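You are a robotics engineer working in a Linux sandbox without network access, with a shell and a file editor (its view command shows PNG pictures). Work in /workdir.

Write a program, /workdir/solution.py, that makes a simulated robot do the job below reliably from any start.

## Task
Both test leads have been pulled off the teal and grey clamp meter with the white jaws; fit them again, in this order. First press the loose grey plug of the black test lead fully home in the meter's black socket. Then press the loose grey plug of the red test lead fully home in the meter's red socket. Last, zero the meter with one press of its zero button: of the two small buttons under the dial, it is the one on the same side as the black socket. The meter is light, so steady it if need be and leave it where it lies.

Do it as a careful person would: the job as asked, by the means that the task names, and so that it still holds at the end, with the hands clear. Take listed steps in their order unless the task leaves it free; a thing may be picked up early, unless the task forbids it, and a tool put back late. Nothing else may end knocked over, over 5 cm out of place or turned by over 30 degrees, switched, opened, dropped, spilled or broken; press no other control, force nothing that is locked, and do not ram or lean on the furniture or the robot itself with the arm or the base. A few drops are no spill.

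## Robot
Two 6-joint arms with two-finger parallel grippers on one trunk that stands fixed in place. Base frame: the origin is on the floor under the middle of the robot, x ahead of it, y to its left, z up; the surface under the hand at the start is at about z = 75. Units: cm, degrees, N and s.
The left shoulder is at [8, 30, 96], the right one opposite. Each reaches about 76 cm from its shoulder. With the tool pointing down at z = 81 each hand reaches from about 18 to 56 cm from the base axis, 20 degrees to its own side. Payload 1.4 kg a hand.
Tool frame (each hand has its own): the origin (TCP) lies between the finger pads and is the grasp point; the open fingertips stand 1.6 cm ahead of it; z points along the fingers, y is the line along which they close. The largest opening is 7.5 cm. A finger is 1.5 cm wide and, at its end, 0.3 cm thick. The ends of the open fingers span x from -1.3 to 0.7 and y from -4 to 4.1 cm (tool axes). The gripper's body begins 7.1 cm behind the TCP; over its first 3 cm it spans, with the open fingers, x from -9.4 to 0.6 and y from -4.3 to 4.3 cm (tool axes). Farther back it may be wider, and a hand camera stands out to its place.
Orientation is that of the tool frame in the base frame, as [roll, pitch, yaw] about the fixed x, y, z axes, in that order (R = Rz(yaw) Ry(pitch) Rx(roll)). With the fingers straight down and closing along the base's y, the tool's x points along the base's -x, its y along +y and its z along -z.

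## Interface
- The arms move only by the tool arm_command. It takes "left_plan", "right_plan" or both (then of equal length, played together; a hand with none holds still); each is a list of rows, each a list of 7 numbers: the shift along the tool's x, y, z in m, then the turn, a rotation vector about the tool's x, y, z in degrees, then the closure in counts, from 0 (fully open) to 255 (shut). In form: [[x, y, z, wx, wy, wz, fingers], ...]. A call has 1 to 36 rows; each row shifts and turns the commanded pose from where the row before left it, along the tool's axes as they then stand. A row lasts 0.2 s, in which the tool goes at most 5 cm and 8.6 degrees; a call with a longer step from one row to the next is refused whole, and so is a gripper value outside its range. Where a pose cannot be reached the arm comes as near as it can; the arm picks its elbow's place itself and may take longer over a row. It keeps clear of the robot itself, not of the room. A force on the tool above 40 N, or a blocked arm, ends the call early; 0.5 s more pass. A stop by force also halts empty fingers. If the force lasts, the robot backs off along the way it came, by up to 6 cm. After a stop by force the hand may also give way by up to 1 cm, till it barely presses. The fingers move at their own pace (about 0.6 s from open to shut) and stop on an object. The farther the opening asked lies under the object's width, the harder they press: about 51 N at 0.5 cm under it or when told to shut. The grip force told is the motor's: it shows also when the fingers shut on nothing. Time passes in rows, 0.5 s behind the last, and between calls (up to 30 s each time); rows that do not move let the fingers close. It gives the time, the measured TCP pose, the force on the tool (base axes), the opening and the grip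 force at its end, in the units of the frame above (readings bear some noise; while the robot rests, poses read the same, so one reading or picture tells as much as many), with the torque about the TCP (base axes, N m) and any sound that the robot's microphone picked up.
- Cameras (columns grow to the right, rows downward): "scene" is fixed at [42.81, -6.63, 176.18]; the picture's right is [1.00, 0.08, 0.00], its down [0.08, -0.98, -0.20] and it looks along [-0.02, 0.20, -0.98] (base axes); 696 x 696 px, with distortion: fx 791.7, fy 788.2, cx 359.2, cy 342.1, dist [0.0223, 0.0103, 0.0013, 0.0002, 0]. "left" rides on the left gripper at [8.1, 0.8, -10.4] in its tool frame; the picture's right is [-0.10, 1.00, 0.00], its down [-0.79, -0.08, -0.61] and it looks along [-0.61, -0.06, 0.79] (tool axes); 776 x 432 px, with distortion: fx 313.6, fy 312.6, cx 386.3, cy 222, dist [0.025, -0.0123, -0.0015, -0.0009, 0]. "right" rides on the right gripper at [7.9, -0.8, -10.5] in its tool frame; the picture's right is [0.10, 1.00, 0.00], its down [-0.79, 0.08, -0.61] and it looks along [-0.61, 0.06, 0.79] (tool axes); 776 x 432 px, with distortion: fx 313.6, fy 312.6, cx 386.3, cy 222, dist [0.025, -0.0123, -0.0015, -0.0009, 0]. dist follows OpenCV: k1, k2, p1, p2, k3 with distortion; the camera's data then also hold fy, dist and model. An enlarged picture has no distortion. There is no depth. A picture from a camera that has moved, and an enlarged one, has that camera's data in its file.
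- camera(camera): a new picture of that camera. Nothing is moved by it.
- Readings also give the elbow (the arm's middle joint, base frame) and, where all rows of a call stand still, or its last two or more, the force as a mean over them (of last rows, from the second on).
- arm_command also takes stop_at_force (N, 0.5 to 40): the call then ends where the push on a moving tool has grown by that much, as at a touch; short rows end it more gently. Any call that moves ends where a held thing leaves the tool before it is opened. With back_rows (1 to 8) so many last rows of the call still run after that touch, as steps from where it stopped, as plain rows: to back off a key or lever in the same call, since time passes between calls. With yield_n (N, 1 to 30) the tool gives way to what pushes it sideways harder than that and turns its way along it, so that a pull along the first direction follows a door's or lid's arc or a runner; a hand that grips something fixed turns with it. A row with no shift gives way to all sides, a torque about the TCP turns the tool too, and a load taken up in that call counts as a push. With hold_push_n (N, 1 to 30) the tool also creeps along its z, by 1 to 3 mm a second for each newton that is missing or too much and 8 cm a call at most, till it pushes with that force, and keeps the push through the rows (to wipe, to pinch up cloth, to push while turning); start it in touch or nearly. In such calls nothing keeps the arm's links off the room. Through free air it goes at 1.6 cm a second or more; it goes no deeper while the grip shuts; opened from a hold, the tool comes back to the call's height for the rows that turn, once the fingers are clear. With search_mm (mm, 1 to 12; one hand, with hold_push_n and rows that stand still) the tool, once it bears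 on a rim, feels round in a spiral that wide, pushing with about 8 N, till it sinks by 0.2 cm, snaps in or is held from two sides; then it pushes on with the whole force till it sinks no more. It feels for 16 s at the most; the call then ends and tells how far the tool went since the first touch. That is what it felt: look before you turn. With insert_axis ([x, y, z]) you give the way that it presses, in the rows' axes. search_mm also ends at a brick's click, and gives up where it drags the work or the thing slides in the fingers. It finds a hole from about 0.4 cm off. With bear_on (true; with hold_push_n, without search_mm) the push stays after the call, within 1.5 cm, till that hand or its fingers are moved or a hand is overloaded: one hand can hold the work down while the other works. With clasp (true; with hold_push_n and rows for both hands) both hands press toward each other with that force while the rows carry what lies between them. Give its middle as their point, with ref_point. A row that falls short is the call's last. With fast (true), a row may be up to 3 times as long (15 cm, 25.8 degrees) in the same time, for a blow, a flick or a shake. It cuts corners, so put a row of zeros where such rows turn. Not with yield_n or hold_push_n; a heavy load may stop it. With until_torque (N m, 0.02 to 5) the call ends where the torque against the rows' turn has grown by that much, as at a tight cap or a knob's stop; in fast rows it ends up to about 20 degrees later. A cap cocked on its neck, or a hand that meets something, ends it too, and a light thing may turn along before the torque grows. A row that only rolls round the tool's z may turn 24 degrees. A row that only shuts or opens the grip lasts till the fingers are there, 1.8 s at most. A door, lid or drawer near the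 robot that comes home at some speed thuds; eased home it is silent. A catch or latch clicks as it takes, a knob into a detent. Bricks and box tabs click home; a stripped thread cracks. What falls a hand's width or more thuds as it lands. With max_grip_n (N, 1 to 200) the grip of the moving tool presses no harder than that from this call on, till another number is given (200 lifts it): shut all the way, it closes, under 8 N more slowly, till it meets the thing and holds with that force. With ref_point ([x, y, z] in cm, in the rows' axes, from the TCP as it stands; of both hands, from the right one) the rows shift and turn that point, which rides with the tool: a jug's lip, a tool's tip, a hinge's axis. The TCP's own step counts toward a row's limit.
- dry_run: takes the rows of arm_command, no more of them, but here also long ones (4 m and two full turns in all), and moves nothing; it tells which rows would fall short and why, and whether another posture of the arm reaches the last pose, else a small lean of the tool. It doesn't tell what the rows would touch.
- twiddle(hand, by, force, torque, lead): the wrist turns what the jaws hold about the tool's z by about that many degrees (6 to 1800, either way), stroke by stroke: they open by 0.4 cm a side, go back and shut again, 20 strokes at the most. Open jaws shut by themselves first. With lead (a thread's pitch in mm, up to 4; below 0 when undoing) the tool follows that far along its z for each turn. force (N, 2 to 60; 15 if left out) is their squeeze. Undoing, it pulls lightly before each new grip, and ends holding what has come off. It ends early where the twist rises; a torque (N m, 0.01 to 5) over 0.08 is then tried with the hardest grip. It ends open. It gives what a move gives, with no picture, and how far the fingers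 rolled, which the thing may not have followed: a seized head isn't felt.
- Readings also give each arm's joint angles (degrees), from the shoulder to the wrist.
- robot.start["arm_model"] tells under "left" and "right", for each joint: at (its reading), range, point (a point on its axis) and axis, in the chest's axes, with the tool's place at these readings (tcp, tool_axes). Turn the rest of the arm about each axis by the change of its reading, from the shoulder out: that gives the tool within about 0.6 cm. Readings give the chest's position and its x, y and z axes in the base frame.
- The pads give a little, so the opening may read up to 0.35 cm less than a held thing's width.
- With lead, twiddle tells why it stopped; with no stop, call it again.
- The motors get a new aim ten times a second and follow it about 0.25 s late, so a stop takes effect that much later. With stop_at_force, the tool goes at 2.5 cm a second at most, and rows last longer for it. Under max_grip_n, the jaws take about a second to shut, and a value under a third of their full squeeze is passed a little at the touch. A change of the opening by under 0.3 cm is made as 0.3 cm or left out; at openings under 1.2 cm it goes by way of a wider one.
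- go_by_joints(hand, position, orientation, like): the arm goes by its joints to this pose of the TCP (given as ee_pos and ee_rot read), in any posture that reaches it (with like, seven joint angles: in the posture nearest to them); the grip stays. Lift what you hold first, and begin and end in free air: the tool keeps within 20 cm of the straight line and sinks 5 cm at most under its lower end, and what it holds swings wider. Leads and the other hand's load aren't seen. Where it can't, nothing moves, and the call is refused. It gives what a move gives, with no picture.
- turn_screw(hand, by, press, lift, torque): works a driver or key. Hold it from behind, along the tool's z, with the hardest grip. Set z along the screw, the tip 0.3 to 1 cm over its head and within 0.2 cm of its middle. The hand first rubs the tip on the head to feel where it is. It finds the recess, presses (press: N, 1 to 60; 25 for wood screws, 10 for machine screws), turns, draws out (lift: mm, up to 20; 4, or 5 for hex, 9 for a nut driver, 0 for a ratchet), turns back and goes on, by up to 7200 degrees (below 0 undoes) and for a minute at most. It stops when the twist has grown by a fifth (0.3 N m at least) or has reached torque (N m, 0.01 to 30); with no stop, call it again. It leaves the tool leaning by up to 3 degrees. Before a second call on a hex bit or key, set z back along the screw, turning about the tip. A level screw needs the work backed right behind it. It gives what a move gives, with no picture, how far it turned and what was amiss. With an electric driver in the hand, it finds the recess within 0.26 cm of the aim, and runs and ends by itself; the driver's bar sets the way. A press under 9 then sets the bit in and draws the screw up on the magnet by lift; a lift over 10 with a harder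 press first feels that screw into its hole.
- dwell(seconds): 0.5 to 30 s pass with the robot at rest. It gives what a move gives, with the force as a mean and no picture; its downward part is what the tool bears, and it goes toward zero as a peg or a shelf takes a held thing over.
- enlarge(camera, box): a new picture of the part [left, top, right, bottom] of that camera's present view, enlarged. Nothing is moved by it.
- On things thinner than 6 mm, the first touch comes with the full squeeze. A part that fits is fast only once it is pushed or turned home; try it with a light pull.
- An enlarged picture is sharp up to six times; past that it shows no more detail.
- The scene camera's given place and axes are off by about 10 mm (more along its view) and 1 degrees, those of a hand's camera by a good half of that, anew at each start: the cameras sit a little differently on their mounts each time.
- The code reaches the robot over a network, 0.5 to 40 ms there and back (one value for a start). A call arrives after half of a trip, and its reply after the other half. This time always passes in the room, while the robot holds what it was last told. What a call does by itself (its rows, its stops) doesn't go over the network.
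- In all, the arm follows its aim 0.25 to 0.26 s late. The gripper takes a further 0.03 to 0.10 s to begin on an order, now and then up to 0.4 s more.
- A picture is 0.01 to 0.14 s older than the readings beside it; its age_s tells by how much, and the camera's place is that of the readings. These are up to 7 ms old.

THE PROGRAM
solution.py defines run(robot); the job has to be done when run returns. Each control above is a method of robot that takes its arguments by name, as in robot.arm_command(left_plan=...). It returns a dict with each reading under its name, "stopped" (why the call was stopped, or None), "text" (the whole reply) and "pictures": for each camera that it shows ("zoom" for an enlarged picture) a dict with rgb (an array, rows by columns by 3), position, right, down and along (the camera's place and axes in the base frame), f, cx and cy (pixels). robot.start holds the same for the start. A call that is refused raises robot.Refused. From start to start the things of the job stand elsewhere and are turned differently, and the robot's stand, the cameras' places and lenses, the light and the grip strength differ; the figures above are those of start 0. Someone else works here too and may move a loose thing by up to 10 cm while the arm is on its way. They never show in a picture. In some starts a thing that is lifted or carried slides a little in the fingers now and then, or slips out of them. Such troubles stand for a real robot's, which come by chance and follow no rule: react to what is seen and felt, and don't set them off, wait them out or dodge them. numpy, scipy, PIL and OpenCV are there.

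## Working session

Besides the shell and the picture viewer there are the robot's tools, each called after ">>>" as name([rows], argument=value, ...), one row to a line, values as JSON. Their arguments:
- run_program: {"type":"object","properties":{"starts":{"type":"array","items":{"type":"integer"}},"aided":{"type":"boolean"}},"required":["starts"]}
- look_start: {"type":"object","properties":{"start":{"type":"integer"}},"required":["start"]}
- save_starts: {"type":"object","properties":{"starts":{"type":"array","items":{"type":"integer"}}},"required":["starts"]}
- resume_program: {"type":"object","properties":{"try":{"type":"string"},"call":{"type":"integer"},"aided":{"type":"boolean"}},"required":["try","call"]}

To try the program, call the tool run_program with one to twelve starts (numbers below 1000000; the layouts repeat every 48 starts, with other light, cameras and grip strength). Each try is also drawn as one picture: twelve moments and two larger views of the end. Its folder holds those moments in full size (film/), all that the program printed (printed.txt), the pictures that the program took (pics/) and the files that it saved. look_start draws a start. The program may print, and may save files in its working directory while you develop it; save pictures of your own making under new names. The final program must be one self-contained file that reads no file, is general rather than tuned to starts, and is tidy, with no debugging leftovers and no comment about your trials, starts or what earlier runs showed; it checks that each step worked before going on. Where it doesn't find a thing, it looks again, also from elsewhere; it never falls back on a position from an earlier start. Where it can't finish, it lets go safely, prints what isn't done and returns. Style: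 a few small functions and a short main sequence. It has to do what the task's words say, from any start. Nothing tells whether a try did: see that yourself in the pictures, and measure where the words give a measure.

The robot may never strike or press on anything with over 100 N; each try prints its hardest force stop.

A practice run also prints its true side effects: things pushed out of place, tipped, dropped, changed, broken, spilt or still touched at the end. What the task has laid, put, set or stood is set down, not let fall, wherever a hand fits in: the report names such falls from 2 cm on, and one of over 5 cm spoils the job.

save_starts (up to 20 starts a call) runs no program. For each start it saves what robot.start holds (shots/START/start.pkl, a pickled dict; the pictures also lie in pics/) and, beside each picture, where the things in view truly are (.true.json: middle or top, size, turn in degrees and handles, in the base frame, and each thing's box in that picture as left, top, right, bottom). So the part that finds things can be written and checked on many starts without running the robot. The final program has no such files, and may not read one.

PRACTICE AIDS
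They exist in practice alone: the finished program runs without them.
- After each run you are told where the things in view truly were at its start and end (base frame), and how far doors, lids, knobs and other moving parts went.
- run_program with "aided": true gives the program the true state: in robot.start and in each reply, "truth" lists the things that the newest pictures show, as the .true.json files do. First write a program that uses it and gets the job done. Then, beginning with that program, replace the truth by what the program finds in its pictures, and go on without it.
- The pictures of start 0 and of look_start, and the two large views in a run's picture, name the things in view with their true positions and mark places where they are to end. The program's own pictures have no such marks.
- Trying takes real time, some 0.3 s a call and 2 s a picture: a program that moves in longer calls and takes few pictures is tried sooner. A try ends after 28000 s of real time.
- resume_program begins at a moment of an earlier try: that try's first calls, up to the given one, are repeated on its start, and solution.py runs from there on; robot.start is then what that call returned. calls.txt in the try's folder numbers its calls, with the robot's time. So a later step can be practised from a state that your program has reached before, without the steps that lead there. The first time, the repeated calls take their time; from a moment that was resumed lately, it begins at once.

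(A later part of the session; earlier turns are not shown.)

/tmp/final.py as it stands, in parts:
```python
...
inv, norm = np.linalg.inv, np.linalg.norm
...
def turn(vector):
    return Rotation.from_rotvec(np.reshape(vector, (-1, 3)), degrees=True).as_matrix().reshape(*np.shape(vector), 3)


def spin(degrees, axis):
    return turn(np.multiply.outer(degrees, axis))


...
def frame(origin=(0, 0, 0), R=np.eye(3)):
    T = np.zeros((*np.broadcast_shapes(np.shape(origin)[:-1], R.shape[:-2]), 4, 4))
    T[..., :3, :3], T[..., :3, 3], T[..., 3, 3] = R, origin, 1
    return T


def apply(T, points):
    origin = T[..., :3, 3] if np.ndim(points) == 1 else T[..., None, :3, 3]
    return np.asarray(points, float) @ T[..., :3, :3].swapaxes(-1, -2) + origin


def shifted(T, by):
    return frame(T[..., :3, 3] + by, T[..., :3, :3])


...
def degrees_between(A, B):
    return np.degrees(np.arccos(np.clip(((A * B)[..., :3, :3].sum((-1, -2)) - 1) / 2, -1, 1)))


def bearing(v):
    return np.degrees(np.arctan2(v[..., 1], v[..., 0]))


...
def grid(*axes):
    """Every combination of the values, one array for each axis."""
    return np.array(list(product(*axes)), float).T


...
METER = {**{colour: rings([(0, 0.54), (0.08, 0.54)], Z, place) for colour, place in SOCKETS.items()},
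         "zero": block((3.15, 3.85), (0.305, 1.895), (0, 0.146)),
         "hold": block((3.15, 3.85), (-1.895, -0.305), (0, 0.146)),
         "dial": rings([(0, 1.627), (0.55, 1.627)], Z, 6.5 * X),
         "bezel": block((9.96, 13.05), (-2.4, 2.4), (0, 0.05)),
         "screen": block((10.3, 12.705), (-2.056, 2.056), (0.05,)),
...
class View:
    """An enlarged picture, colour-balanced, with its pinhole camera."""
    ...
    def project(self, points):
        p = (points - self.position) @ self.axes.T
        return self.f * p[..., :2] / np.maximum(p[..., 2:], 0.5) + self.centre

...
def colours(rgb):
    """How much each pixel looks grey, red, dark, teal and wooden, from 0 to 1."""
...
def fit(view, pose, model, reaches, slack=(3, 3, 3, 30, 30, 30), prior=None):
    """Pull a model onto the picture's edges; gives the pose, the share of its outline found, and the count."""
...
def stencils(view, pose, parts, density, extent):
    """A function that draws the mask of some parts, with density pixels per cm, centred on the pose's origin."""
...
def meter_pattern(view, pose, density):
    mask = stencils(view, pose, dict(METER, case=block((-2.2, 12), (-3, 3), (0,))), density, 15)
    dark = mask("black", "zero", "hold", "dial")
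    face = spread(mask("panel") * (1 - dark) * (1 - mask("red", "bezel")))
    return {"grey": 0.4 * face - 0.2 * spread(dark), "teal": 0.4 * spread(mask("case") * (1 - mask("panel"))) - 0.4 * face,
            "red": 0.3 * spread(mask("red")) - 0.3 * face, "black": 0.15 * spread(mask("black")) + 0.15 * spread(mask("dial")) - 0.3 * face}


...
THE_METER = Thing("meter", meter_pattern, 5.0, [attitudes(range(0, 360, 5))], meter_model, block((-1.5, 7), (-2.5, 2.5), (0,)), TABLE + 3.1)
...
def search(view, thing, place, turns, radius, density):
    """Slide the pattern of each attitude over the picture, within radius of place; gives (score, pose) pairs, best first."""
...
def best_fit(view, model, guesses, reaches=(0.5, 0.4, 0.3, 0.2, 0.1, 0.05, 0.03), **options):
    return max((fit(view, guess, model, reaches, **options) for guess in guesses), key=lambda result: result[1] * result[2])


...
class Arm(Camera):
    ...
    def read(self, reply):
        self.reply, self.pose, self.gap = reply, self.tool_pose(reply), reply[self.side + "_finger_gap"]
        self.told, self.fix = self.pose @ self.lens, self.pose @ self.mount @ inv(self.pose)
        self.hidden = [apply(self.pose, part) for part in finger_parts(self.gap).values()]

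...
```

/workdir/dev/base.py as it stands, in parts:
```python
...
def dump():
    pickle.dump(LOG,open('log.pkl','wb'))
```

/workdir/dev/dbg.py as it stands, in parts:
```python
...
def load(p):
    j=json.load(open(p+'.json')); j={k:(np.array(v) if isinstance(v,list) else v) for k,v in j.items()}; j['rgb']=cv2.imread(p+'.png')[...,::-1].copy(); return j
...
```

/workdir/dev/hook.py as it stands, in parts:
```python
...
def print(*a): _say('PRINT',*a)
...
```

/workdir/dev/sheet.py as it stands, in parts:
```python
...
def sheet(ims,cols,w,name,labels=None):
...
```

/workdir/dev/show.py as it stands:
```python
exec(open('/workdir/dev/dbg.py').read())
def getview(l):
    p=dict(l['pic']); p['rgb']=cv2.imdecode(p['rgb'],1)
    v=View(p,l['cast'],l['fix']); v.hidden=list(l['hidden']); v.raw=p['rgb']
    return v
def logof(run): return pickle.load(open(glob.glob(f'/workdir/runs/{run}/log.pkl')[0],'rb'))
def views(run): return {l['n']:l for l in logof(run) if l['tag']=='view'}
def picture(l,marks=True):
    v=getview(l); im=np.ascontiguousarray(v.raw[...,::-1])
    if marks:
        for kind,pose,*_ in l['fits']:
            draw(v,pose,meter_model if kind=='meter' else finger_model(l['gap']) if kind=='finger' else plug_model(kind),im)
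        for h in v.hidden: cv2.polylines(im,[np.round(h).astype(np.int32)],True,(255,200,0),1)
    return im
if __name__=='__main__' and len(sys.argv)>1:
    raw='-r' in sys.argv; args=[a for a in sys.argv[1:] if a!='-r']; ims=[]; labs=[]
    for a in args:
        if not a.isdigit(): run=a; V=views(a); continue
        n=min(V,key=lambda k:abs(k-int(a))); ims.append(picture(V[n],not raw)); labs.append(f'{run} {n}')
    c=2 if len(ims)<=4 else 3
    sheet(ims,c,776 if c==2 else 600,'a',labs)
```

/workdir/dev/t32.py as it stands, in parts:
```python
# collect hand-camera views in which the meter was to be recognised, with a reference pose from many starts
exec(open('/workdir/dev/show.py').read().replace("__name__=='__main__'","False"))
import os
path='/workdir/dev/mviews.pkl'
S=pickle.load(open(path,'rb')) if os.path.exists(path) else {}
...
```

```bash
cd /workdir; cat > /tmp/a.py <<'EOF'
exec(open('/workdir/dev/show.py').read().replace("__name__=='__main__'","False"))
V=views('017_start0')
P=np.array([[6.5,0,.55],[11.5,0,.05],[3.5,1.1,.15],[3.5,-1.1,.15],[0,.99,0.08]])
for n,uv in ((96,[(446,301),(529,318),(407,256),(384,278),(346,227)]),(196,[(410,107),(525,122),(343,52),(330,100),(243,35)])):
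    l=V[n]; v=getview(l); guess=l['fits'][0][4]
    r=least_squares(lambda s:(v.project(apply(guess@frame(s[:3],turn(s[3:])),P))-uv).ravel(),np.zeros(6)); T=guess@frame(r.x[:3],turn(r.x[3:]))
    print(n,r.x,abs(r.fun).max()); T,sh,c=fit(v,T,meter_model,(.3,.2,.1,.05,.03)); print(T[:3,3],T[:3,2],bearing(T[:3,0]),sh,c,'guess',guess[:3,3],guess[:3,2],bearing(guess[:3,0]), 'cam',v.position)
    for dz in (0,2):
      print([(round(s,2),p[:3,3].round(1).tolist()) for s,p in search(v,THE_METER,guess[:3,3]+dz*Z,guess[:3,:3]@spin(np.array([-8,0,8]),Z),7,5.0)[:4]])
    print([(round(s,2),p[:3,3].round(1).tolist()) for s,p in search(v,THE_METER,T[:3,3],[T[:3,:3]],3,5.0)[:4]])
v=getview(V[96]); c=colours(v.rgb); v2=getview(views('017_start3')[197]); c2=colours(v2.rgb)
sheet([np.ascontiguousarray((np.dstack([q['teal']+q['grey'],q['grey']+0.4*q['teal'],q['red']+q['grey']]).clip(0,1)*200+50*(1-q['black'])[...,None]).astype(np.uint8)) for q in (c,c2)],2,776,'a',['96','197'])
EOF
python3 /tmp/a.py; awk '$1>=185 && $1<=207' runs/017_start0/log.txt | cut -c1-150 | sed 's/  */ /g' | head -14
```

```text
96 [  2.43  -4.15   1.41   0.34 -13.33   6.1 ] 5.05120627824374
[55.28 -2.11 80.21] [-0.09  0.11  0.99] -3.1722817451917935 0.83161944 255.30716 guess [53.45  1.63 78.1 ] [0.04 0.03 1.  ] -4.146797346623327 cam [49.1  13.16 91.43]
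[(0.36, [65.9, -8.0, 78.1]), (0.35, [65.3, -8.3, 78.1]), (0.32, [56.6, -6.2, 78.1]), (0.3, [66.0, -8.8, 78.1])]
[(0.39, [47.7, -26.8, 80.1]), (0.36, [63.3, -5.0, 80.1]), (0.35, [47.7, -26.8, 80.1]), (0.34, [62.8, -5.2, 80.1])]
[(0.53, [55.3, -2.3, 80.2]), (0.26, [59.0, -2.6, 80.2])]
196 [-2.73  0.63 -2.61  5.41 -5.96  5.54] 3.5165971909939913
[53.51 -1.47 78.31] [-0.03  0.07  1.  ] -4.648273350631765 0.88368654 400.31 guess [56.1  -2.5  80.55] [-0.09  0.09  0.99] -3.419001227163129 cam [52.24 11.79 92.14]
[(0.74, [53.3, 0.4, 80.6]), (0.73, [53.5, 0.6, 80.6]), (0.56, [53.5, 0.6, 80.6]), (0.37, [46.8, -19.5, 80.6])]
[(0.71, [53.2, 2.5, 82.6]), (0.68, [53.1, 2.3, 82.6]), (0.57, [53.3, 2.3, 82.6]), (0.36, [47.7, -13.9, 82.6])]
[(0.77, [53.5, -1.5, 78.3]), (0.18, [56.7, -2.1, 78.3])]
185 283.8 fit left black [45.87 3.45 82.09] z[-0.05 0.11 0.99] h62 0.77 40 moved [-0.08 -0.13 -0.05] 1
186 286.8 move l 11 [53.96 3.27 86.91] h-73 t32 r-1 lag [-0.35 0.23 -1.99] F [ 5.6 -1.5 1. ] gap 0.99 lee15
187 286.8 fit left meter [56.53 -6.71 76.96] z[0.2 0.43 0.88] h-15 0.27 111 moved [ 3.08 -8.34 -1.14] 28
188 292.1 move l 4 [53.56 3.54 92.5 ] h-73 t32 r-1 lag [ 0.05 -0.04 -1.58] F [-12.9 5.1 -3.5] gap 0.99 lee4
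193 292.1 fit left meter [56.1 -2.5 80.55] z[-0.09 0.09 0.99] h-3 0.62 261 moved [-1.34 3.88 2.45] 8
194 292.1 fit left black [53.8 2.75 90.05] z[0.01 0.12 0.99] h110 0.21 11 moved [0.04 0.01 0.19] 4
194 292.1 fit left black [53.98 2.8 90.32] z[-0. 0.05 1. ] h108 0.68 27 moved [0.22 0.07 0.46] 1
195 301.6 move l 4 [55.63 -0.09 87.94] h-71 t37 r4 lag [-0.49 -0.23 -1.21] F [12.7 -4.9 1.5] gap 0.99 lee17
196 301.6 fit left meter [53.46 0.58 80.58] z[-0.07 -0.11 0.99] h-3 0.32 140 moved [-2.64 3.08 0.02] 12
197 307.4 move l 4 [55.26 0.08 94.61] h-71 t38 r5 lag [-0.12 -0.4 -1.88] F [-12.1 6.2 -4.4] gap 0.99 lee7
202 307.4 fit left meter [55.99 -4.26 78.72] z[-0.04 0.22 0.98] h-6 0.30 99 moved [-0.26 1.23 0.62] 14
203 307.4 fit left meter [56.01 -4.31 78.68] z[-0.02 0.2 0.98] h-7 0.30 101 moved [-3.03 2.52 0.58] 21
204 307.4 fit left meter [59.39 -2.97 80.98] z[-0.27 -0.16 0.95] h-84 0.11 43 moved [-2.07 2.03 2.88] 19
205 307.4 fit left meter [ 66.03 -16.15 78.54] z[-0.15 -0.1 0.98] h131 0.03 9 moved [-1.75 1.78 0.44] 15
```

View /workdir/viz/a.png

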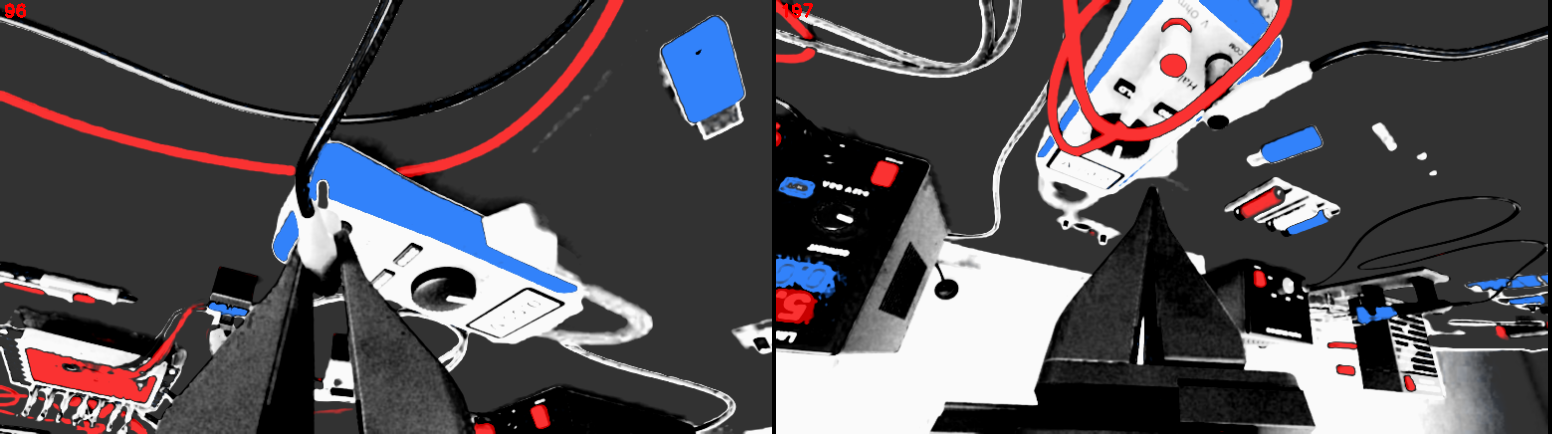

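```bash
cd /workdir; cat > /tmp/a.py <<'EOF'
exec(open('/workdir/dev/show.py').read().replace("__name__=='__main__'","False"))
path='/workdir/dev/mviews.pkl'; S=pickle.load(open(path,'rb')); V=views('017_start0')
for n,p,z,h in ((96,[55.28,-2.11,80.21],[-.09,.11],-3.2),(187,[55.5,-2.3,80.3],[-.09,.11],-3.2),(196,[53.51,-1.47,78.31],[-.03,.07],-4.6)):
    l=V[n]; v=getview(l); T0=frame(p,turn(np.degrees([-z[1],z[0],0]))@spin(h,Z)); rng=np.random.default_rng(0)
    T,sh,c=max((fit(v,shifted(T0,rng.normal(0,.4*(k>0),3)),meter_model,(.5,.4,.3,.2,.1,.05,.03)) for k in range(12)),key=lambda r:r[1]*r[2]); print(n,sh,c,T[:3,3])
    if sh>.6: S['017_start0',n]=(l,T,l['fits'][0][4])
pickle.dump(S,open(path,'wb'))
EOF
python3 /tmp/a.py; cat > dev/t33.py <<'EOF'
exec(open('/workdir/dev/show.py').read().replace("__name__=='__main__'","False"))
S=pickle.load(open('/workdir/dev/mviews.pkl','rb'))
def old(view,guess,radius):
    nods, yaws = grid((-6, 0, 6), range(-12, 13, 4))
    near = spin(nods, view.axes[0]) @ guess[:3, :3] @ spin(yaws, Z)
    found = [pose for _, pose in search(view, THE_METER, guess[:3, 3], near, radius, 5.0)[:5]]
    return [guess, frame(found[0][:3, 3], guess[:3, :3])] + found
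class Top:
    def scale(s,p): return 1.0
    def project(s,p): return p[...,:2]
    hull=View.hull
K=meter_pattern(Top(),np.eye(4),5.0); names=list(K); KER=np.dstack([K[n] for n in names]).astype(np.float32)[75-16:75+17,75-12:75+70]
def flat(view,guess,radius,tilt=6,top=6):
    planes=colours(view.rgb); planes=np.dstack([planes[n] for n in names]).astype(np.float32)
    for polygon in view.hidden: cv2.fillConvexPoly(planes,np.round(polygon).astype(np.int32),(0,0,0,0))
    planes=cv2.blur(planes,(max(1,int(view.scale(guess[:3,3])/8)),)*2)
    r=int(radius*5); xs,ys=np.meshgrid(np.arange(-12-r,70+r)/5,np.arange(-16-r,17+r)/5); L=np.dstack([xs,ys,0*xs]); found=[]
    for dz,yaw,(a,b) in product(np.arange(-3,3.1,1),(-10,-5,0,5,10),((0,0),(tilt,0),(-tilt,0),(0,tilt),(0,-tilt)) if tilt else ((0,0),)):
        T=guess@frame(dz*Z,turn(np.array([a,b,yaw],float))); px=view.project(apply(T,L)).astype(np.float32)
        sc=cv2.matchTemplate(cv2.remap(planes,px[...,0],px[...,1],cv2.INTER_LINEAR),KER,cv2.TM_CCORR); _,s,_,spot=cv2.minMaxLoc(sc)
        found.append((s,T@frame(np.array([spot[0]-r,spot[1]-r,0])/5)))
    return [p for s,p in sorted(found,key=lambda q:-q[0])[:top]]
def deep(view,guess,radius):
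    nods, yaws = grid((-10, 0, 10), range(-10, 11, 5))
    near = spin(nods, view.axes[0]) @ guess[:3, :3] @ spin(yaws, Z)
    found=[pair for dz in (-2,0,2) for pair in search(view, THE_METER, guess[:3, 3]+dz*Z, near, radius, 5.0)]
    found=[p for s,p in sorted(found,key=lambda q:-q[0]) if norm((p-guess)[:2,3])<1.3*radius]
    again=[pair for p in found[:2] for dz in (-1,0,1) for pair in search(view, THE_METER, p[:3, 3]+dz*Z, near, 2, 5.0)]
    return [p for s,p in sorted(again,key=lambda q:-q[0])[:6]]
if __name__=='__main__':
  for name in sys.argv[1:]:
    f=eval(name); bad=[]; t=time.time(); N=0
    for i,(key,(l,T,g0)) in enumerate(S.items()):
        v=getview(l); rng=np.random.default_rng(i)
        for k in range(2):
            g=g0 if k==0 else frame(T[:3,3]+np.clip(rng.normal(0,[2.5,2.5,1.5]),[-5,-5,-3],[5,5,3]),turn(rng.normal(0,4,3))@T[:3,:3])
            p,sh,c=best_fit(v,meter_model,f(v,g,6)); N+=1
            if norm((p-T)[:3,3])>0.4 or sh<0.55: bad.append(f'{key[0][-3:]}:{key[1]}/{k}')
    print(name,len(bad),'of',N,f'{(time.time()-t)/N:.1f}s',' '.join(bad[:30]),flush=True)
EOF
(python3 dev/t33.py old deep &  python3 dev/t33.py flat 'lambda v,g,r:flat(v,g,r,0)'; wait)
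```

```text
96 0.8333616 255.84203 [55.28 -2.11 80.21]
187 0.71718836 289.02692 [55.35 -2.03 80.22]
196 0.883686 400.30975 [53.51 -1.47 78.31]
flat 3 of 90 2.2s rt3:197/0 rt3:197/1 rt6:125/0
old 19 of 90 2.6s rt7:127/1 rt7:196/1 rt7:221/1 rt0:147/1 rt0:241/0 rt0:303/1 t13:98/1 rt2:134/1 rt3:73/0 rt3:197/0 rt3:197/1 rt6:125/1 rt7:140/1 rt8:82/1 rt8:129/1 rt0:96/0 rt0:96/1 rt0:187/0 rt0:196/0
lambda v,g,r:flat(v,g,r,0) 2 of 90 1.4s rt3:197/0 rt3:197/1
Still running in the background as job /tmp/bash_jobs.1000/62517b2a5ef7 (pid 5456).
```

```bash
cd /workdir; kill -- -$(cat /tmp/bash_jobs.1000/62517b2a5ef7/pid) 2>/dev/null; cat > /tmp/a.py <<'EOF'
__name__='x'
exec(open('/workdir/dev/t33.py').read().replace("return [p for s,p in sorted(found,key=lambda q:-q[0])[:top]]","return sorted(found,key=lambda q:-q[0])[:top]"))
l,T,g=S['017_start3',197]
for keep in (99,4):
    v=getview(l); v.hidden=v.hidden[:keep]
    for s,p in flat(v,g,6,0): 
        q,sh,c=fit(v,p,meter_model,(0.5, 0.4, 0.3, 0.2, 0.1, 0.05, 0.03)); print(keep,f'{s:.2f}',(p-T)[:3,3],f'{degrees_between(p,T):.0f} -> {sh:.2f} {c:.0f}',(q-T)[:3,3])
    print(flat(v,T,0.6,0,1)[0][0], fit(v,T,meter_model,(.1,.05,.03))[1:])
EOF
python3 /tmp/a.py
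```

```text
99 0.50 [ 5.12  4.06 -2.61] 10 -> 0.16 65 [ 6.24  4.73 -3.79]
99 0.47 [ 5.41  4.01 -2.63] 7 -> 0.16 65 [ 6.29  4.77 -3.84]
99 0.45 [ 4.13  3.37 -1.52] 10 -> 0.16 65 [ 6.22  4.72 -3.76]
99 0.43 [ 4.71  2.43 -4.53] 13 -> 0.24 78 [ 2.41  1.27 -1.88]
99 0.43 [ 1.61  0.81 -0.27] 7 -> 0.18 66 [1.23 0.45 0.27]
99 0.42 [ 4.82 -0.97  1.61] 7 -> 0.19 75 [ 5.18 -1.18  1.09]
0.37380778789520264 (np.float32(0.6053213), np.float32(202.1773))
4 0.52 [ 4.51  2.42 -4.52] 13 -> 0.17 69 [ 1.2   0.69 -0.08]
4 0.50 [ 3.8   2.01 -3.46] 13 -> 0.18 77 [ 2.5   1.27 -1.98]
4 0.50 [ 5.12  4.06 -2.61] 10 -> 0.16 65 [ 6.24  4.73 -3.79]
4 0.48 [ 2.89  1.59 -2.39] 13 -> 0.20 85 [ 2.28  1.24 -1.68]
4 0.48 [ 1.37  0.65 -0.25] 7 -> 0.16 71 [1.22 0.63 0.07]
4 0.48 [ 3.81  2.   -3.46] 8 -> 0.18 77 [ 2.51  1.27 -1.99]
0.5349962711334229 (np.float32(0.5868311), np.float32(261.13983))
```

```bash
cd /workdir; cat > dev/t34.py <<'EOF'
__name__='x'
exec(open('/workdir/dev/t33.py').read())
def fine(im): return cv2.GaussianBlur(im,(0,0),0.8)-cv2.GaussianBlur(im,(0,0),2.5)
mask=stencils(Top(),np.eye(4),METER,5.0,15)
EDG=fine(-mask('black','zero','hold','dial','bezel')+1.5*mask('screen'))[75-16:75+17,75-12:75+70]; EDG/=abs(EDG).sum()
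def flat2(view,guess,radius,w=1.0,top=6,dzs=np.arange(-3,3.1,1),yaws=(-10,-5,0,5,10),nods=(0,)):
    planes=colours(view.rgb); planes=np.dstack([planes[n] for n in names]).astype(np.float32)
    for polygon in view.hidden: cv2.fillConvexPoly(planes,np.round(polygon).astype(np.int32),(0,0,0,0))
    k=(max(1,int(view.scale(guess[:3,3])/8)),)*2
    planes=cv2.blur(planes,k); light=cv2.blur(np.log(view.rgb.max(-1)),k).astype(np.float32)
    r=int(radius*5); xs,ys=np.meshgrid(np.arange(-12-r,70+r)/5,np.arange(-16-r,17+r)/5); L=np.dstack([xs,ys,0*xs]); found=[]
    for dz,yaw,nod in product(dzs,yaws,nods):
        T=frame(guess[:3,3]+dz*Z,spin(nod,view.axes[0])@guess[:3,:3]@spin(yaw,Z)); px=view.project(apply(T,L)).astype(np.float32)
        sc=cv2.matchTemplate(cv2.remap(planes,px[...,0],px[...,1],cv2.INTER_LINEAR),KER,cv2.TM_CCORR)
        sc+=w*cv2.matchTemplate(np.clip(fine(cv2.remap(light,px[...,0],px[...,1],cv2.INTER_LINEAR,borderMode=cv2.BORDER_REPLICATE))/0.1,-1,1),EDG,cv2.TM_CCORR)
        _,s,_,spot=cv2.minMaxLoc(sc)
        found.append((s,T@frame(np.array([spot[0]-r,spot[1]-r,0])/5)))
    return [p for s,p in sorted(found,key=lambda q:-q[0])[:top]]
for name in sys.argv[1:]:
    f=eval('lambda v,g,r:'+name); bad=[]; t=time.time(); N=0; rank=[]
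    for i,(key,(l,T,g0)) in enumerate(S.items()):
        v=getview(l); rng=np.random.default_rng(i)
        if l['gap']<0.1: v.hidden=v.hidden[:4]
        for k in range(3):
            g=g0 if k==0 else frame(T[:3,3]+np.clip(rng.normal(0,[2.5,2.5,1.5]),[-5,-5,-3],[5,5,3]),turn(rng.normal(0,4,3))@T[:3,:3])
            N+=1
            for j,c in enumerate(f(v,g,6)):
                p,sh,c=fit(v,c,meter_model,(0.5, 0.4, 0.3, 0.2, 0.1, 0.05, 0.03))
                if norm((p-T)[:3,3])<0.4 and sh>0.5: rank.append(j); break
            else: bad.append(f'{key[0][-3:]}:{key[1]}/{k}')
    print(name,len(bad),'of',N,np.bincount(rank),f'{(time.time()-t)/N:.1f}s',' '.join(bad[:30]),flush=True)
EOF
(python3 dev/t34.py 'flat2(v,g,r,0)' 'flat2(v,g,r,1.5)' &  python3 dev/t34.py 'flat2(v,g,r,0.7)' 'flat2(v,g,r,0.7,nods=(-7,0,7))'; wait)
```

```text
flat2(v,g,r,0.7) 1 of 135 [133   1] 0.4s t13:196/2
flat2(v,g,r,0) 2 of 135 [122   5   1   2   3] 0.5s t13:196/0 t13:196/2
flat2(v,g,r,1.5) 1 of 135 [132   2] 0.5s t13:196/2
flat2(v,g,r,0.7,nods=(-7,0,7)) 0 of 135 [133   1   0   0   1] 1.0s 
```

```bash
cd /workdir; awk '($1>=22 && $1<=48) || ($1>=66 && $1<=74)' runs/017_start3/log.txt | cut -c1-150 | sed 's/  */ /g'; python3 dev/show.py 017_start3 22 27 32 36
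```

```text
 22 10.3 PLUG black [33.99 21.66 75.2 ] z[ 0.16 -0.54 0.83] h-117 anchor [-30.56 9.8 ] free inf ease -93 lacks -inf spots 154
 23 33.0 move r 22 [34.25 16.8 82.58] h68 t51 r11 lag [-0.25 0.36 -0.17] F [-5.4 -6.4 2.6] gap 2.86 lee26
 24 33.0 fit right black [33.88 22.76 77.19] z[ 0.15 -0.59 0.79] h-118 0.88 113 moved [-0.11 1.1 1.99] 4
 25 42.8 move r 22 [ 25.42 -45.1 93.97] h-35 t15 r0 lag [-0.42 0.1 0.03] F [ 3.4 -0.9 1.5] gap 2.86 lee15
 26 47.3 move l 20 [35.71 17.31 82.33] h-105 t12 r-20 lag [-0.14 -0. -0.06] F [-6.8 2. 0. ] gap 2.6 lee15
 27 47.3 fit left black [34.58 22.19 75.73] z[ 0.16 -0.59 0.79] h-120 0.91 152 moved [0.59 0.53 0.53] 2
 27 47.3 GRASP left seat [34.58 22.19 75.73] z[ 0.16 -0.59 0.79] h-120 cost 13.7 flip 0 h-107 t13 r-22 right 0
 27 47.3 settle [-0.04 2.74 -2.45] 2.7
 28 52.3 move l 8 [35.71 20.03 80.11] h-107 t13 r-22 lag [-0.14 0.02 -0.31] F [-0.4 -0.2 0.7] gap 2.6 lee17
 29 52.3 fit left black [34.64 22.19 75.86] z[ 0.19 -0.56 0.81] h-117 0.79 112 moved [0.06 0. 0.13] 3
 29 52.3 nudge [ 0.15 0.13 -0.08]
 30 53.5 move l 2 [35.83 20.07 80.04] h-107 t13 r-22 lag [-0.12 0.12 -0.32] F [-0.8 0.2 1. ] gap 2.6 lee17
 31 53.5 fit left black [34.63 22.18 75.82] z[ 0.18 -0.58 0.8 ] h-119 0.80 112 moved [-0.01 -0.01 -0.04] 1
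 31 53.5 nudge [-0.43 1.36 -1.9 ]
 32 56.2 move l 9 [35.41 21.43 78.35] h-107 t14 r-22 lag [-0.2 0.14 -0.52] F [ 0.4 -0.4 2.1] gap 2.6 lee21
 33 57.6 move l 3 [35.39 21.45 78.33] h-107 t14 r-22 lag [-0.18 0.12 -0.5 ] F [ 0.2 -0.9 1.9] gap 0.99 lee21
 33 57.6 TAKEN 0.99
 34 58.7 move l 3 [34.58 20.87 80.65] h-107 t14 r-23 lag [ 0.11 -0.23 0.38] F [ 1.9 0.7 -1.3] gap 0.99 lee16
 35 58.7 fit left black [33.78 21.57 78.25] z[ 0.1 -0.69 0.72] h-124 0.83 30 moved [-0. -0.04 -0.08] 9
 36 60.2 move l 4 [33.85 19.64 84.9 ] h-107 t14 r-23 lag [ 0.11 -0.3 0.61] F [-0.7 0.7 -2.3] gap 0.99 lee9
 37 60.2 fit left black [33.13 20.54 82.58] z[-0.09 -0.9 0.42] h-146 0.83 33 moved [0.09 0.19 0.07] 24
 37 60.2 PRINT Starting this step again: the socket is out of reach with this grasp.
 37 60.2 BEGIN lay_down
 38 63.1 move l 10 [39.95 18.02 82.93] h-88 t44 r-11 lag [ 0.05 -0.02 0.2 ] F [ 1. -0.9 -0.1] gap 0.99 lee33
 38 63.1 settle [ 0.06 -0.04 -3.79] 0.7
 39 65.2 move l 8 [40.29 17.94 79.64] h-88 t45 r-10 lag [-0.23 0. -0.31] F [ 0.6 -0.7 1.7] gap 0.99 lee33
 39 65.2 nudge [-0. -0. -0.6]
 40 66.3 move l 3 [40.27 17.94 78.94] h-88 t45 r-10 lag [-0.21 0. -0.22] F [-1.2 -0.6 1.3] gap 0.99 lee33
 40 66.3 nudge [-0. -0. -0.6]
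 41 67.4 move l 3 [40.36 17.92 78.43] h-88 t45 r-10 lag [-0.3 0.02 -0.31] F [-0.9 0.1 0.8] gap 0.99 lee33
 41 67.4 nudge [-0. -0. -0.6]
 42 68.5 move l 3 [40.19 17.95 77.74] h-88 t45 r-10 lag [-0.13 -0.01 -0.23] F [0.9 0.5 0.7] gap 0.99 lee33
 42 68.5 nudge [-0. -0. -0.6]
 43 69.7 move l 3 [40.24 17.96 77.24] h-88 t45 r-10 lag [-0.18 -0.02 -0.34] F [-0.3 -0.5 1. ] gap 0.99 lee33
 43 69.7 nudge [-0. -0. -0.6]
 44 70.8 move l 3 [40.26 17.88 77.18] h-88 t45 r-10 lag [-0.2 0.06 -0.88] F [-1.2 0.5 4.5] gap 0.99 lee33
 44 70.8 DONE lay_down
 45 72.1 move l 3 [40.1 17.87 76.75] h-88 t46 r-10 lag [-0.04 0.07 -0.45] F [-1.3 0. 1.4] gap 1.78 lee33
 46 73.7 move l 5 [39.83 17.89 80.64] h-88 t45 r-11 lag [0.23 0.05 0.66] F [-4.1 -0.4 -1.1] gap 1.78 lee33
 47 77.8 move l 18 [25.25 45.18 93.8 ] h34 t15 r-0 lag [-0.25 -0.18 0.2 ] F [ 2.2 1.2 -0.3] gap 1.78 lee15
 48 77.8 fit scene meter [50.7 -2.29 78.19] z[0.07 0.03 1. ] h-12 0.98 449 moved [0. 0. 0.09] 0
 48 77.8 SURVEY [50.7 -2.29 78.1 ] z[0.07 0.03 1. ] h-12 [] False
 66 112.0 move r 8 [38.33 16.04 78.86] h66 t48 r11 lag [ 0.07 0.32 -0.47] F [-2.6 -3.7 1.8] gap 3.15 lee38
 67 113.3 move r 3 [38.25 16.39 79.05] h66 t49 r12 lag [ 0.15 -0.03 -0.66] F [-1.7 -3.1 1.8] gap 0.97 lee38
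 67 113.3 TAKEN 0.97
 68 114.5 move r 3 [37.76 15.51 80.84] h66 t48 r12 lag [ 0.11 -0.04 0.75] F [ 3.2 4.7 -3.9] gap 0.97 lee36
 69 114.5 fit right black [37.69 16.58 78.67] z[-0.02 -0.48 0.88] h-120 0.42 22 moved [-0.28 -0.42 -0.16] 3
 69 114.5 fit right black [37.88 17.05 78.56] z[-0.02 -0.49 0.87] h-121 0.75 40 moved [-0.09 0.05 -0.27] 2
 70 116.6 move r 4 [36.91 14.32 85.38] h66 t48 r12 lag [ 0.23 -0.1 0.69] F [ 3.6 5.7 -3.2] gap 0.97 lee34
 71 116.6 fit right black [37.02 15.81 83.09] z[-0.01 -0.48 0.88] h-121 0.81 42 moved [-0.01 -0.04 0. ] 0
 72 119.8 move r 13 [51.01 -0.82 85.22] h7 t19 r-1 lag [ 0.18 -0.35 -0.24] F [2.5 1.8 0.3] gap 0.97 lee8
 73 119.8 fit right meter [51. -1.91 79.88] z[ 0.14 -0.08 0.99] h-13 0.49 181 moved [0.3 0.38 1.78] 8
 74 123.9 text right hand out of reach, approached as far as the arm can: row 4 (row 4: the arm can't take that pose from this posture; short by 1.6
 74 123.9 PRINT Starting this step again: the right arm has stopped, as a pose is out of reach.
 74 123.9 BEGIN lay_down
```

View /workdir/viz/a.png

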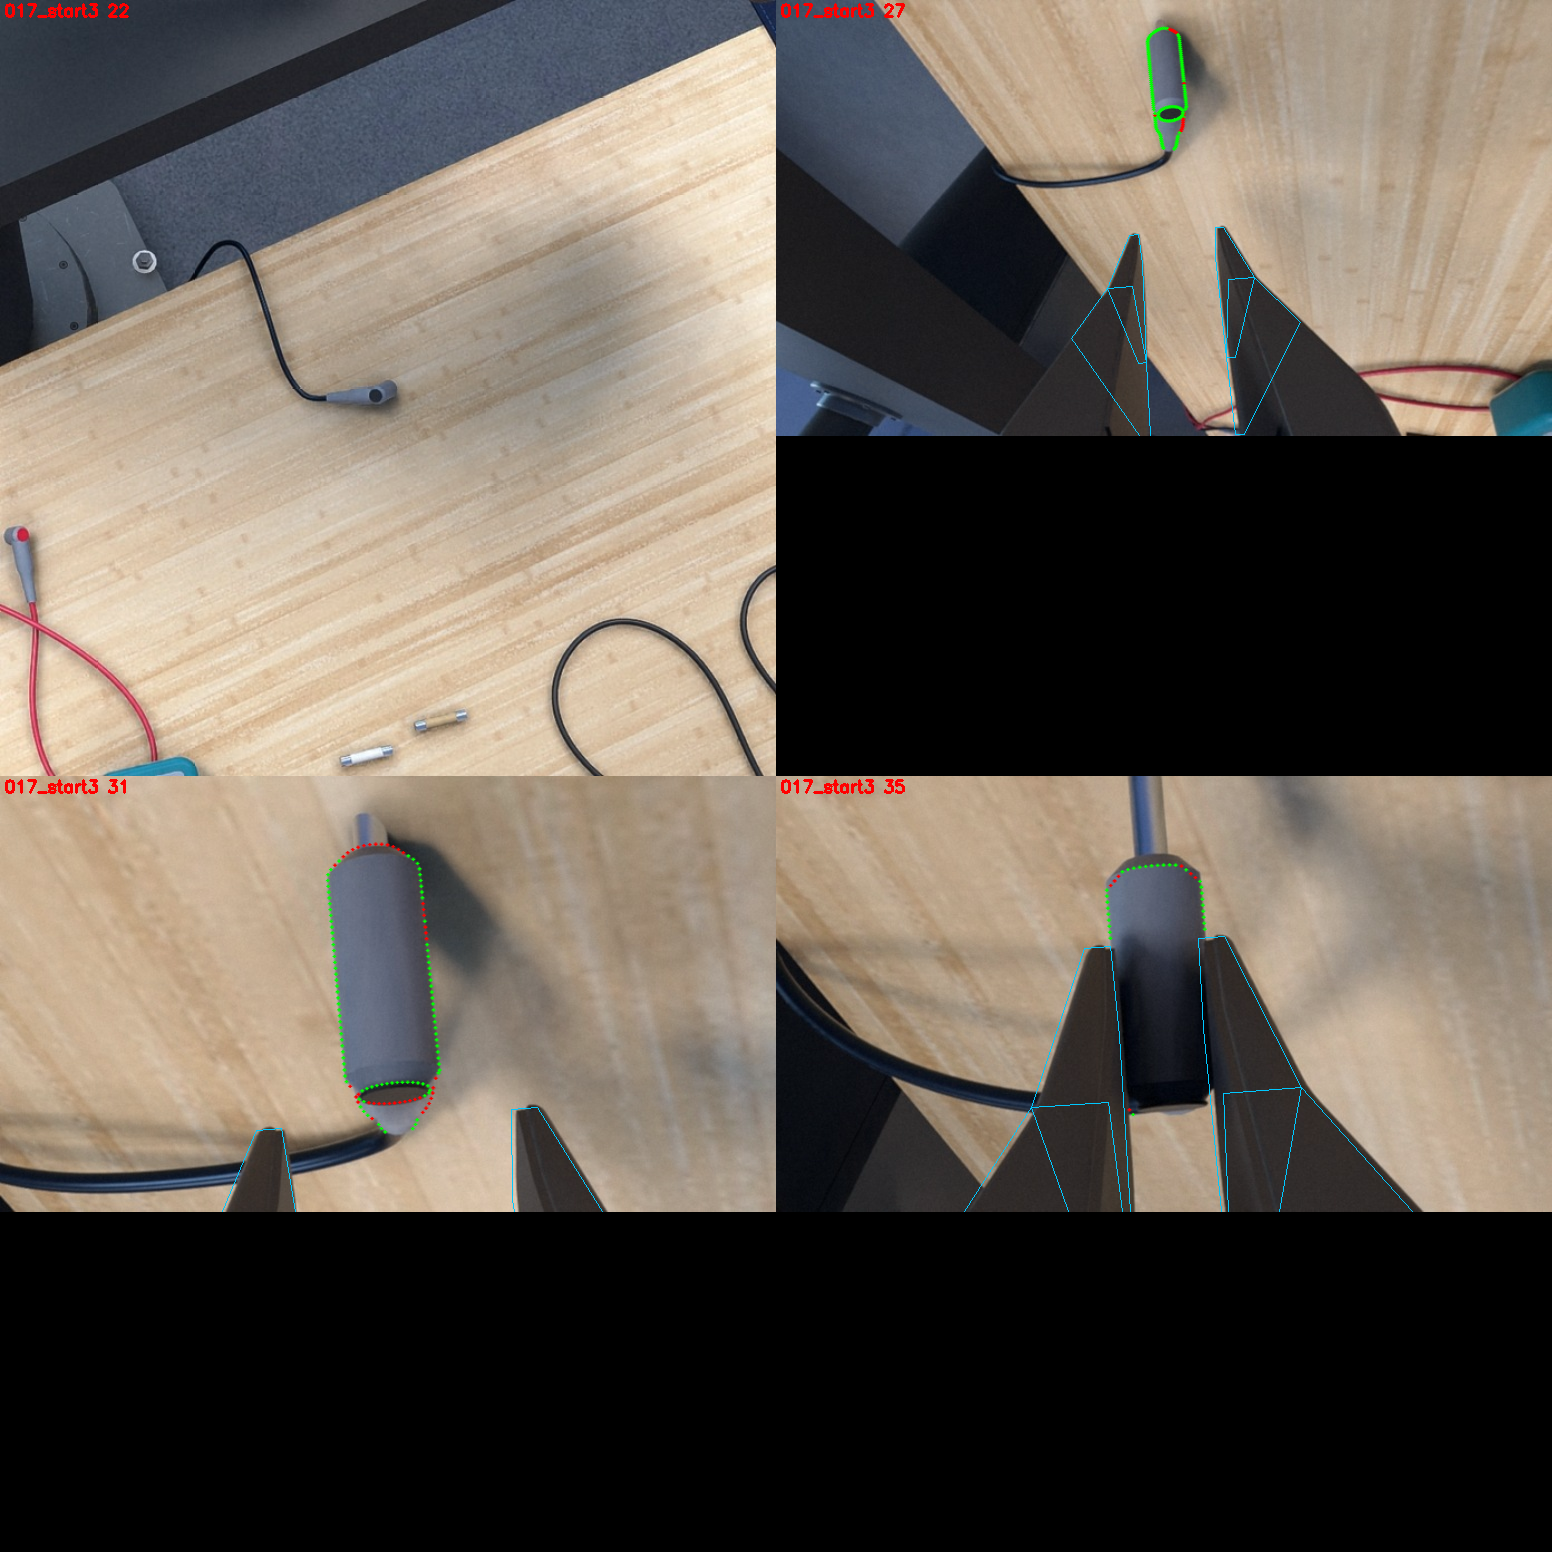

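```bash
cd /workdir; python3 dev/show.py 017_start3 37 71
```

```text
(no output)
```

View /workdir/viz/a.png

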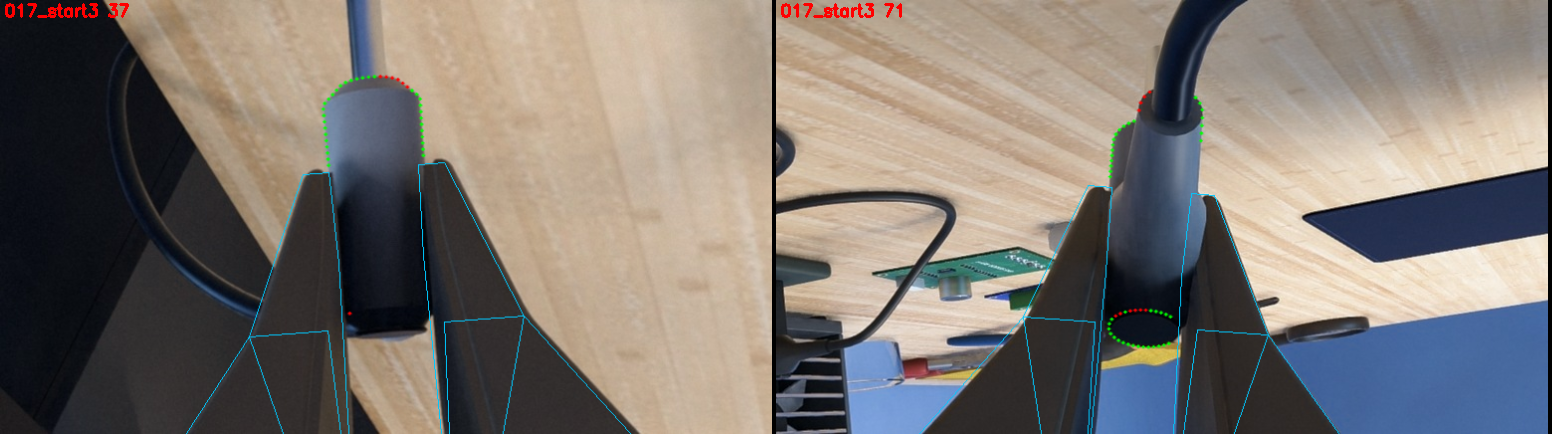

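```bash
cd /workdir; for s in 2 6 7 8 12 13; do echo "== $s"; n=$(grep -m1 'HEARD click' runs/017_start$s/log.txt | awk '{print $1}'); awk -v n=$n '$1>=n-1 && $1<=n+4' runs/017_start$s/log.txt | grep -v -E 'fit|nudge|DONE|SURVEY|END' | cut -c1-130 | sed 's/  */ /g' | head -8; done; grep -h -E 'PRINT|BEGIN (draw|hand|lay)' runs/017_start{2,6,7,8,12,13}/log.txt
```

```text
== 2
138 220.8 settle [-0.4 -0.35 -1.16] 0.6
139 223.0 HEARD click
139 223.0 move r 7 [49.05 1.54 80.69] h40 t24 r2 lag [-0.04 -0.21 -0.3 ] F [1.7 0. 1. ] gap 0.0 lee25
141 223.0 settle [0.22 0.03 0.73] 0.8
142 227.0 move r 8 [49.3 1.51 81.37] h40 t24 r2 lag [-0.09 -0.17 -0.25] F [1.3 0.7 0. ] gap 0.0 lee25
== 6
134 187.0 HEARD click
134 187.0 move r 5 [50.96 3.11 80.36] h67 t30 r-0 lag [-0.29 -0.19 -1.17] F [ 1.1 -0.2 2.9] gap 0.0 lee22
135 187.9 move r 2 [51.03 3.07 80.45] h67 t30 r-0 lag [-0.07 0.04 -0.09] F [-3. -0.5 -0.1] gap 0.0 lee22
135 187.9 PRESS True
136 189.6 move r 6 [50.8 2.95 84.29] h67 t29 r1 lag [0.18 0.19 1.07] F [ 2.7 1.4 -2.1] gap 0.0 lee18
137 193.8 move r 18 [ 25.38 -44.99 94.05] h-34 t15 r0 lag [-0.38 -0.01 -0.05] F [ 2.5 -1.4 0.9] gap 0.0 lee15
== 7
150 229.8 HEARD click
150 229.8 move l 5 [52.12 -0.98 80.59] h6 t23 r-9 lag [-0.21 0.02 -0.99] F [-5. 3.5 2.4] gap 0.0 lee21
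151 230.8 move l 2 [52.15 -1. 80.65] h6 t23 r-9 lag [-0.03 0.02 -0.06] F [-1.2 -0.6 0.4] gap 0.0 lee20
151 230.8 PRESS True
152 232.3 move l 5 [51.92 -0.25 84.37] h6 t22 r-8 lag [ 0.29 -0.06 1.17] F [-0.7 0.1 -1.6] gap 0.0 lee17
153 236.4 move l 18 [25.24 45.18 94.07] h35 t15 r0 lag [-0.24 -0.18 -0.07] F [3.9 1.9 1.4] gap 0.0 lee15
== 8
140 194.0 HEARD click
140 194.0 move r 5 [51.49 -6.93 79.32] h50 t25 r-2 lag [-0.12 -0.09 -1.08] F [-0.7 -0.7 2.9] gap 0.0 lee33
141 194.9 move r 2 [51.49 -6.91 79.34] h50 t25 r-2 lag [ 0. -0.02 -0.02] F [2.7 0.7 0.5] gap 0.0 lee33
141 194.9 PRESS True
142 196.4 move r 5 [51.29 -6.7 83.35] h50 t24 r-2 lag [0.32 0.19 0.95] F [-0.4 -0.6 -2.3] gap 0.0 lee30
143 200.2 move r 16 [ 25.43 -45.14 94.15] h-35 t15 r0 lag [-0.43 0.14 -0.15] F [ 2.2 -1.1 2.6] gap 0.0 lee15
== 12
138 187.1 move l 4 [49.19 2.81 79.83] h-61 t15 r-3 lag [-0.14 0.24 -0.87] F [-0.4 -1.4 1.5] gap 0.0 lee18
139 188.1 HEARD click
139 188.1 move l 2 [49.17 2.78 79.73] h-61 t15 r-3 lag [-0.53 0.42 -1.08] F [-2.4 1.7 1.9] gap 0.0 lee18
140 189.0 move l 2 [49.21 2.74 79.82] h-61 t15 r-3 lag [-0.02 0.07 0.01] F [ 0.8 -0.7 0.6] gap 0.0 lee17
140 189.0 PRESS True
141 190.7 move l 6 [49.16 2.89 83.76] h-61 t14 r-3 lag [ 0.34 -0.06 1.06] F [ 7.8 -4.7 -1.4] gap 0.0 lee11
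142 194.6 move l 17 [25.27 45.18 94.04] h35 t15 r-0 lag [-0.27 -0.18 -0.04] F [4.6 2.5 2.8] gap 0.0 lee15
== 13
141 201.9 HEARD click
141 201.9 move l 6 [48.92 12.23 80.27] h-120 t17 r3 lag [-0.32 0.06 -0.92] F [ 1.5 -0.6 5. ] gap 0.0 lee14
142 202.7 move l 1 [48.93 12.3 80.38] h-120 t17 r3 lag [-0.01 -0.07 -0.11] F [-3. 0.4 -0.9] gap 0.0 lee14
142 202.7 PRESS True
143 204.4 move l 6 [48.53 12.53 84.26] h-120 t17 r2 lag [ 0.26 -0.06 1. ] F [ 2.5 -1.2 -2.7] gap 0.0 lee14
144 209.3 move l 22 [25.06 44.88 93.93] h34 t14 r-0 lag [-0.06 0.12 0.07] F [2.5 0.5 0.6] gap 0.0 lee15
 36  48.2 BEGIN draw_lead
 82 131.8 BEGIN hand_over
 35  48.9 BEGIN draw_lead
```

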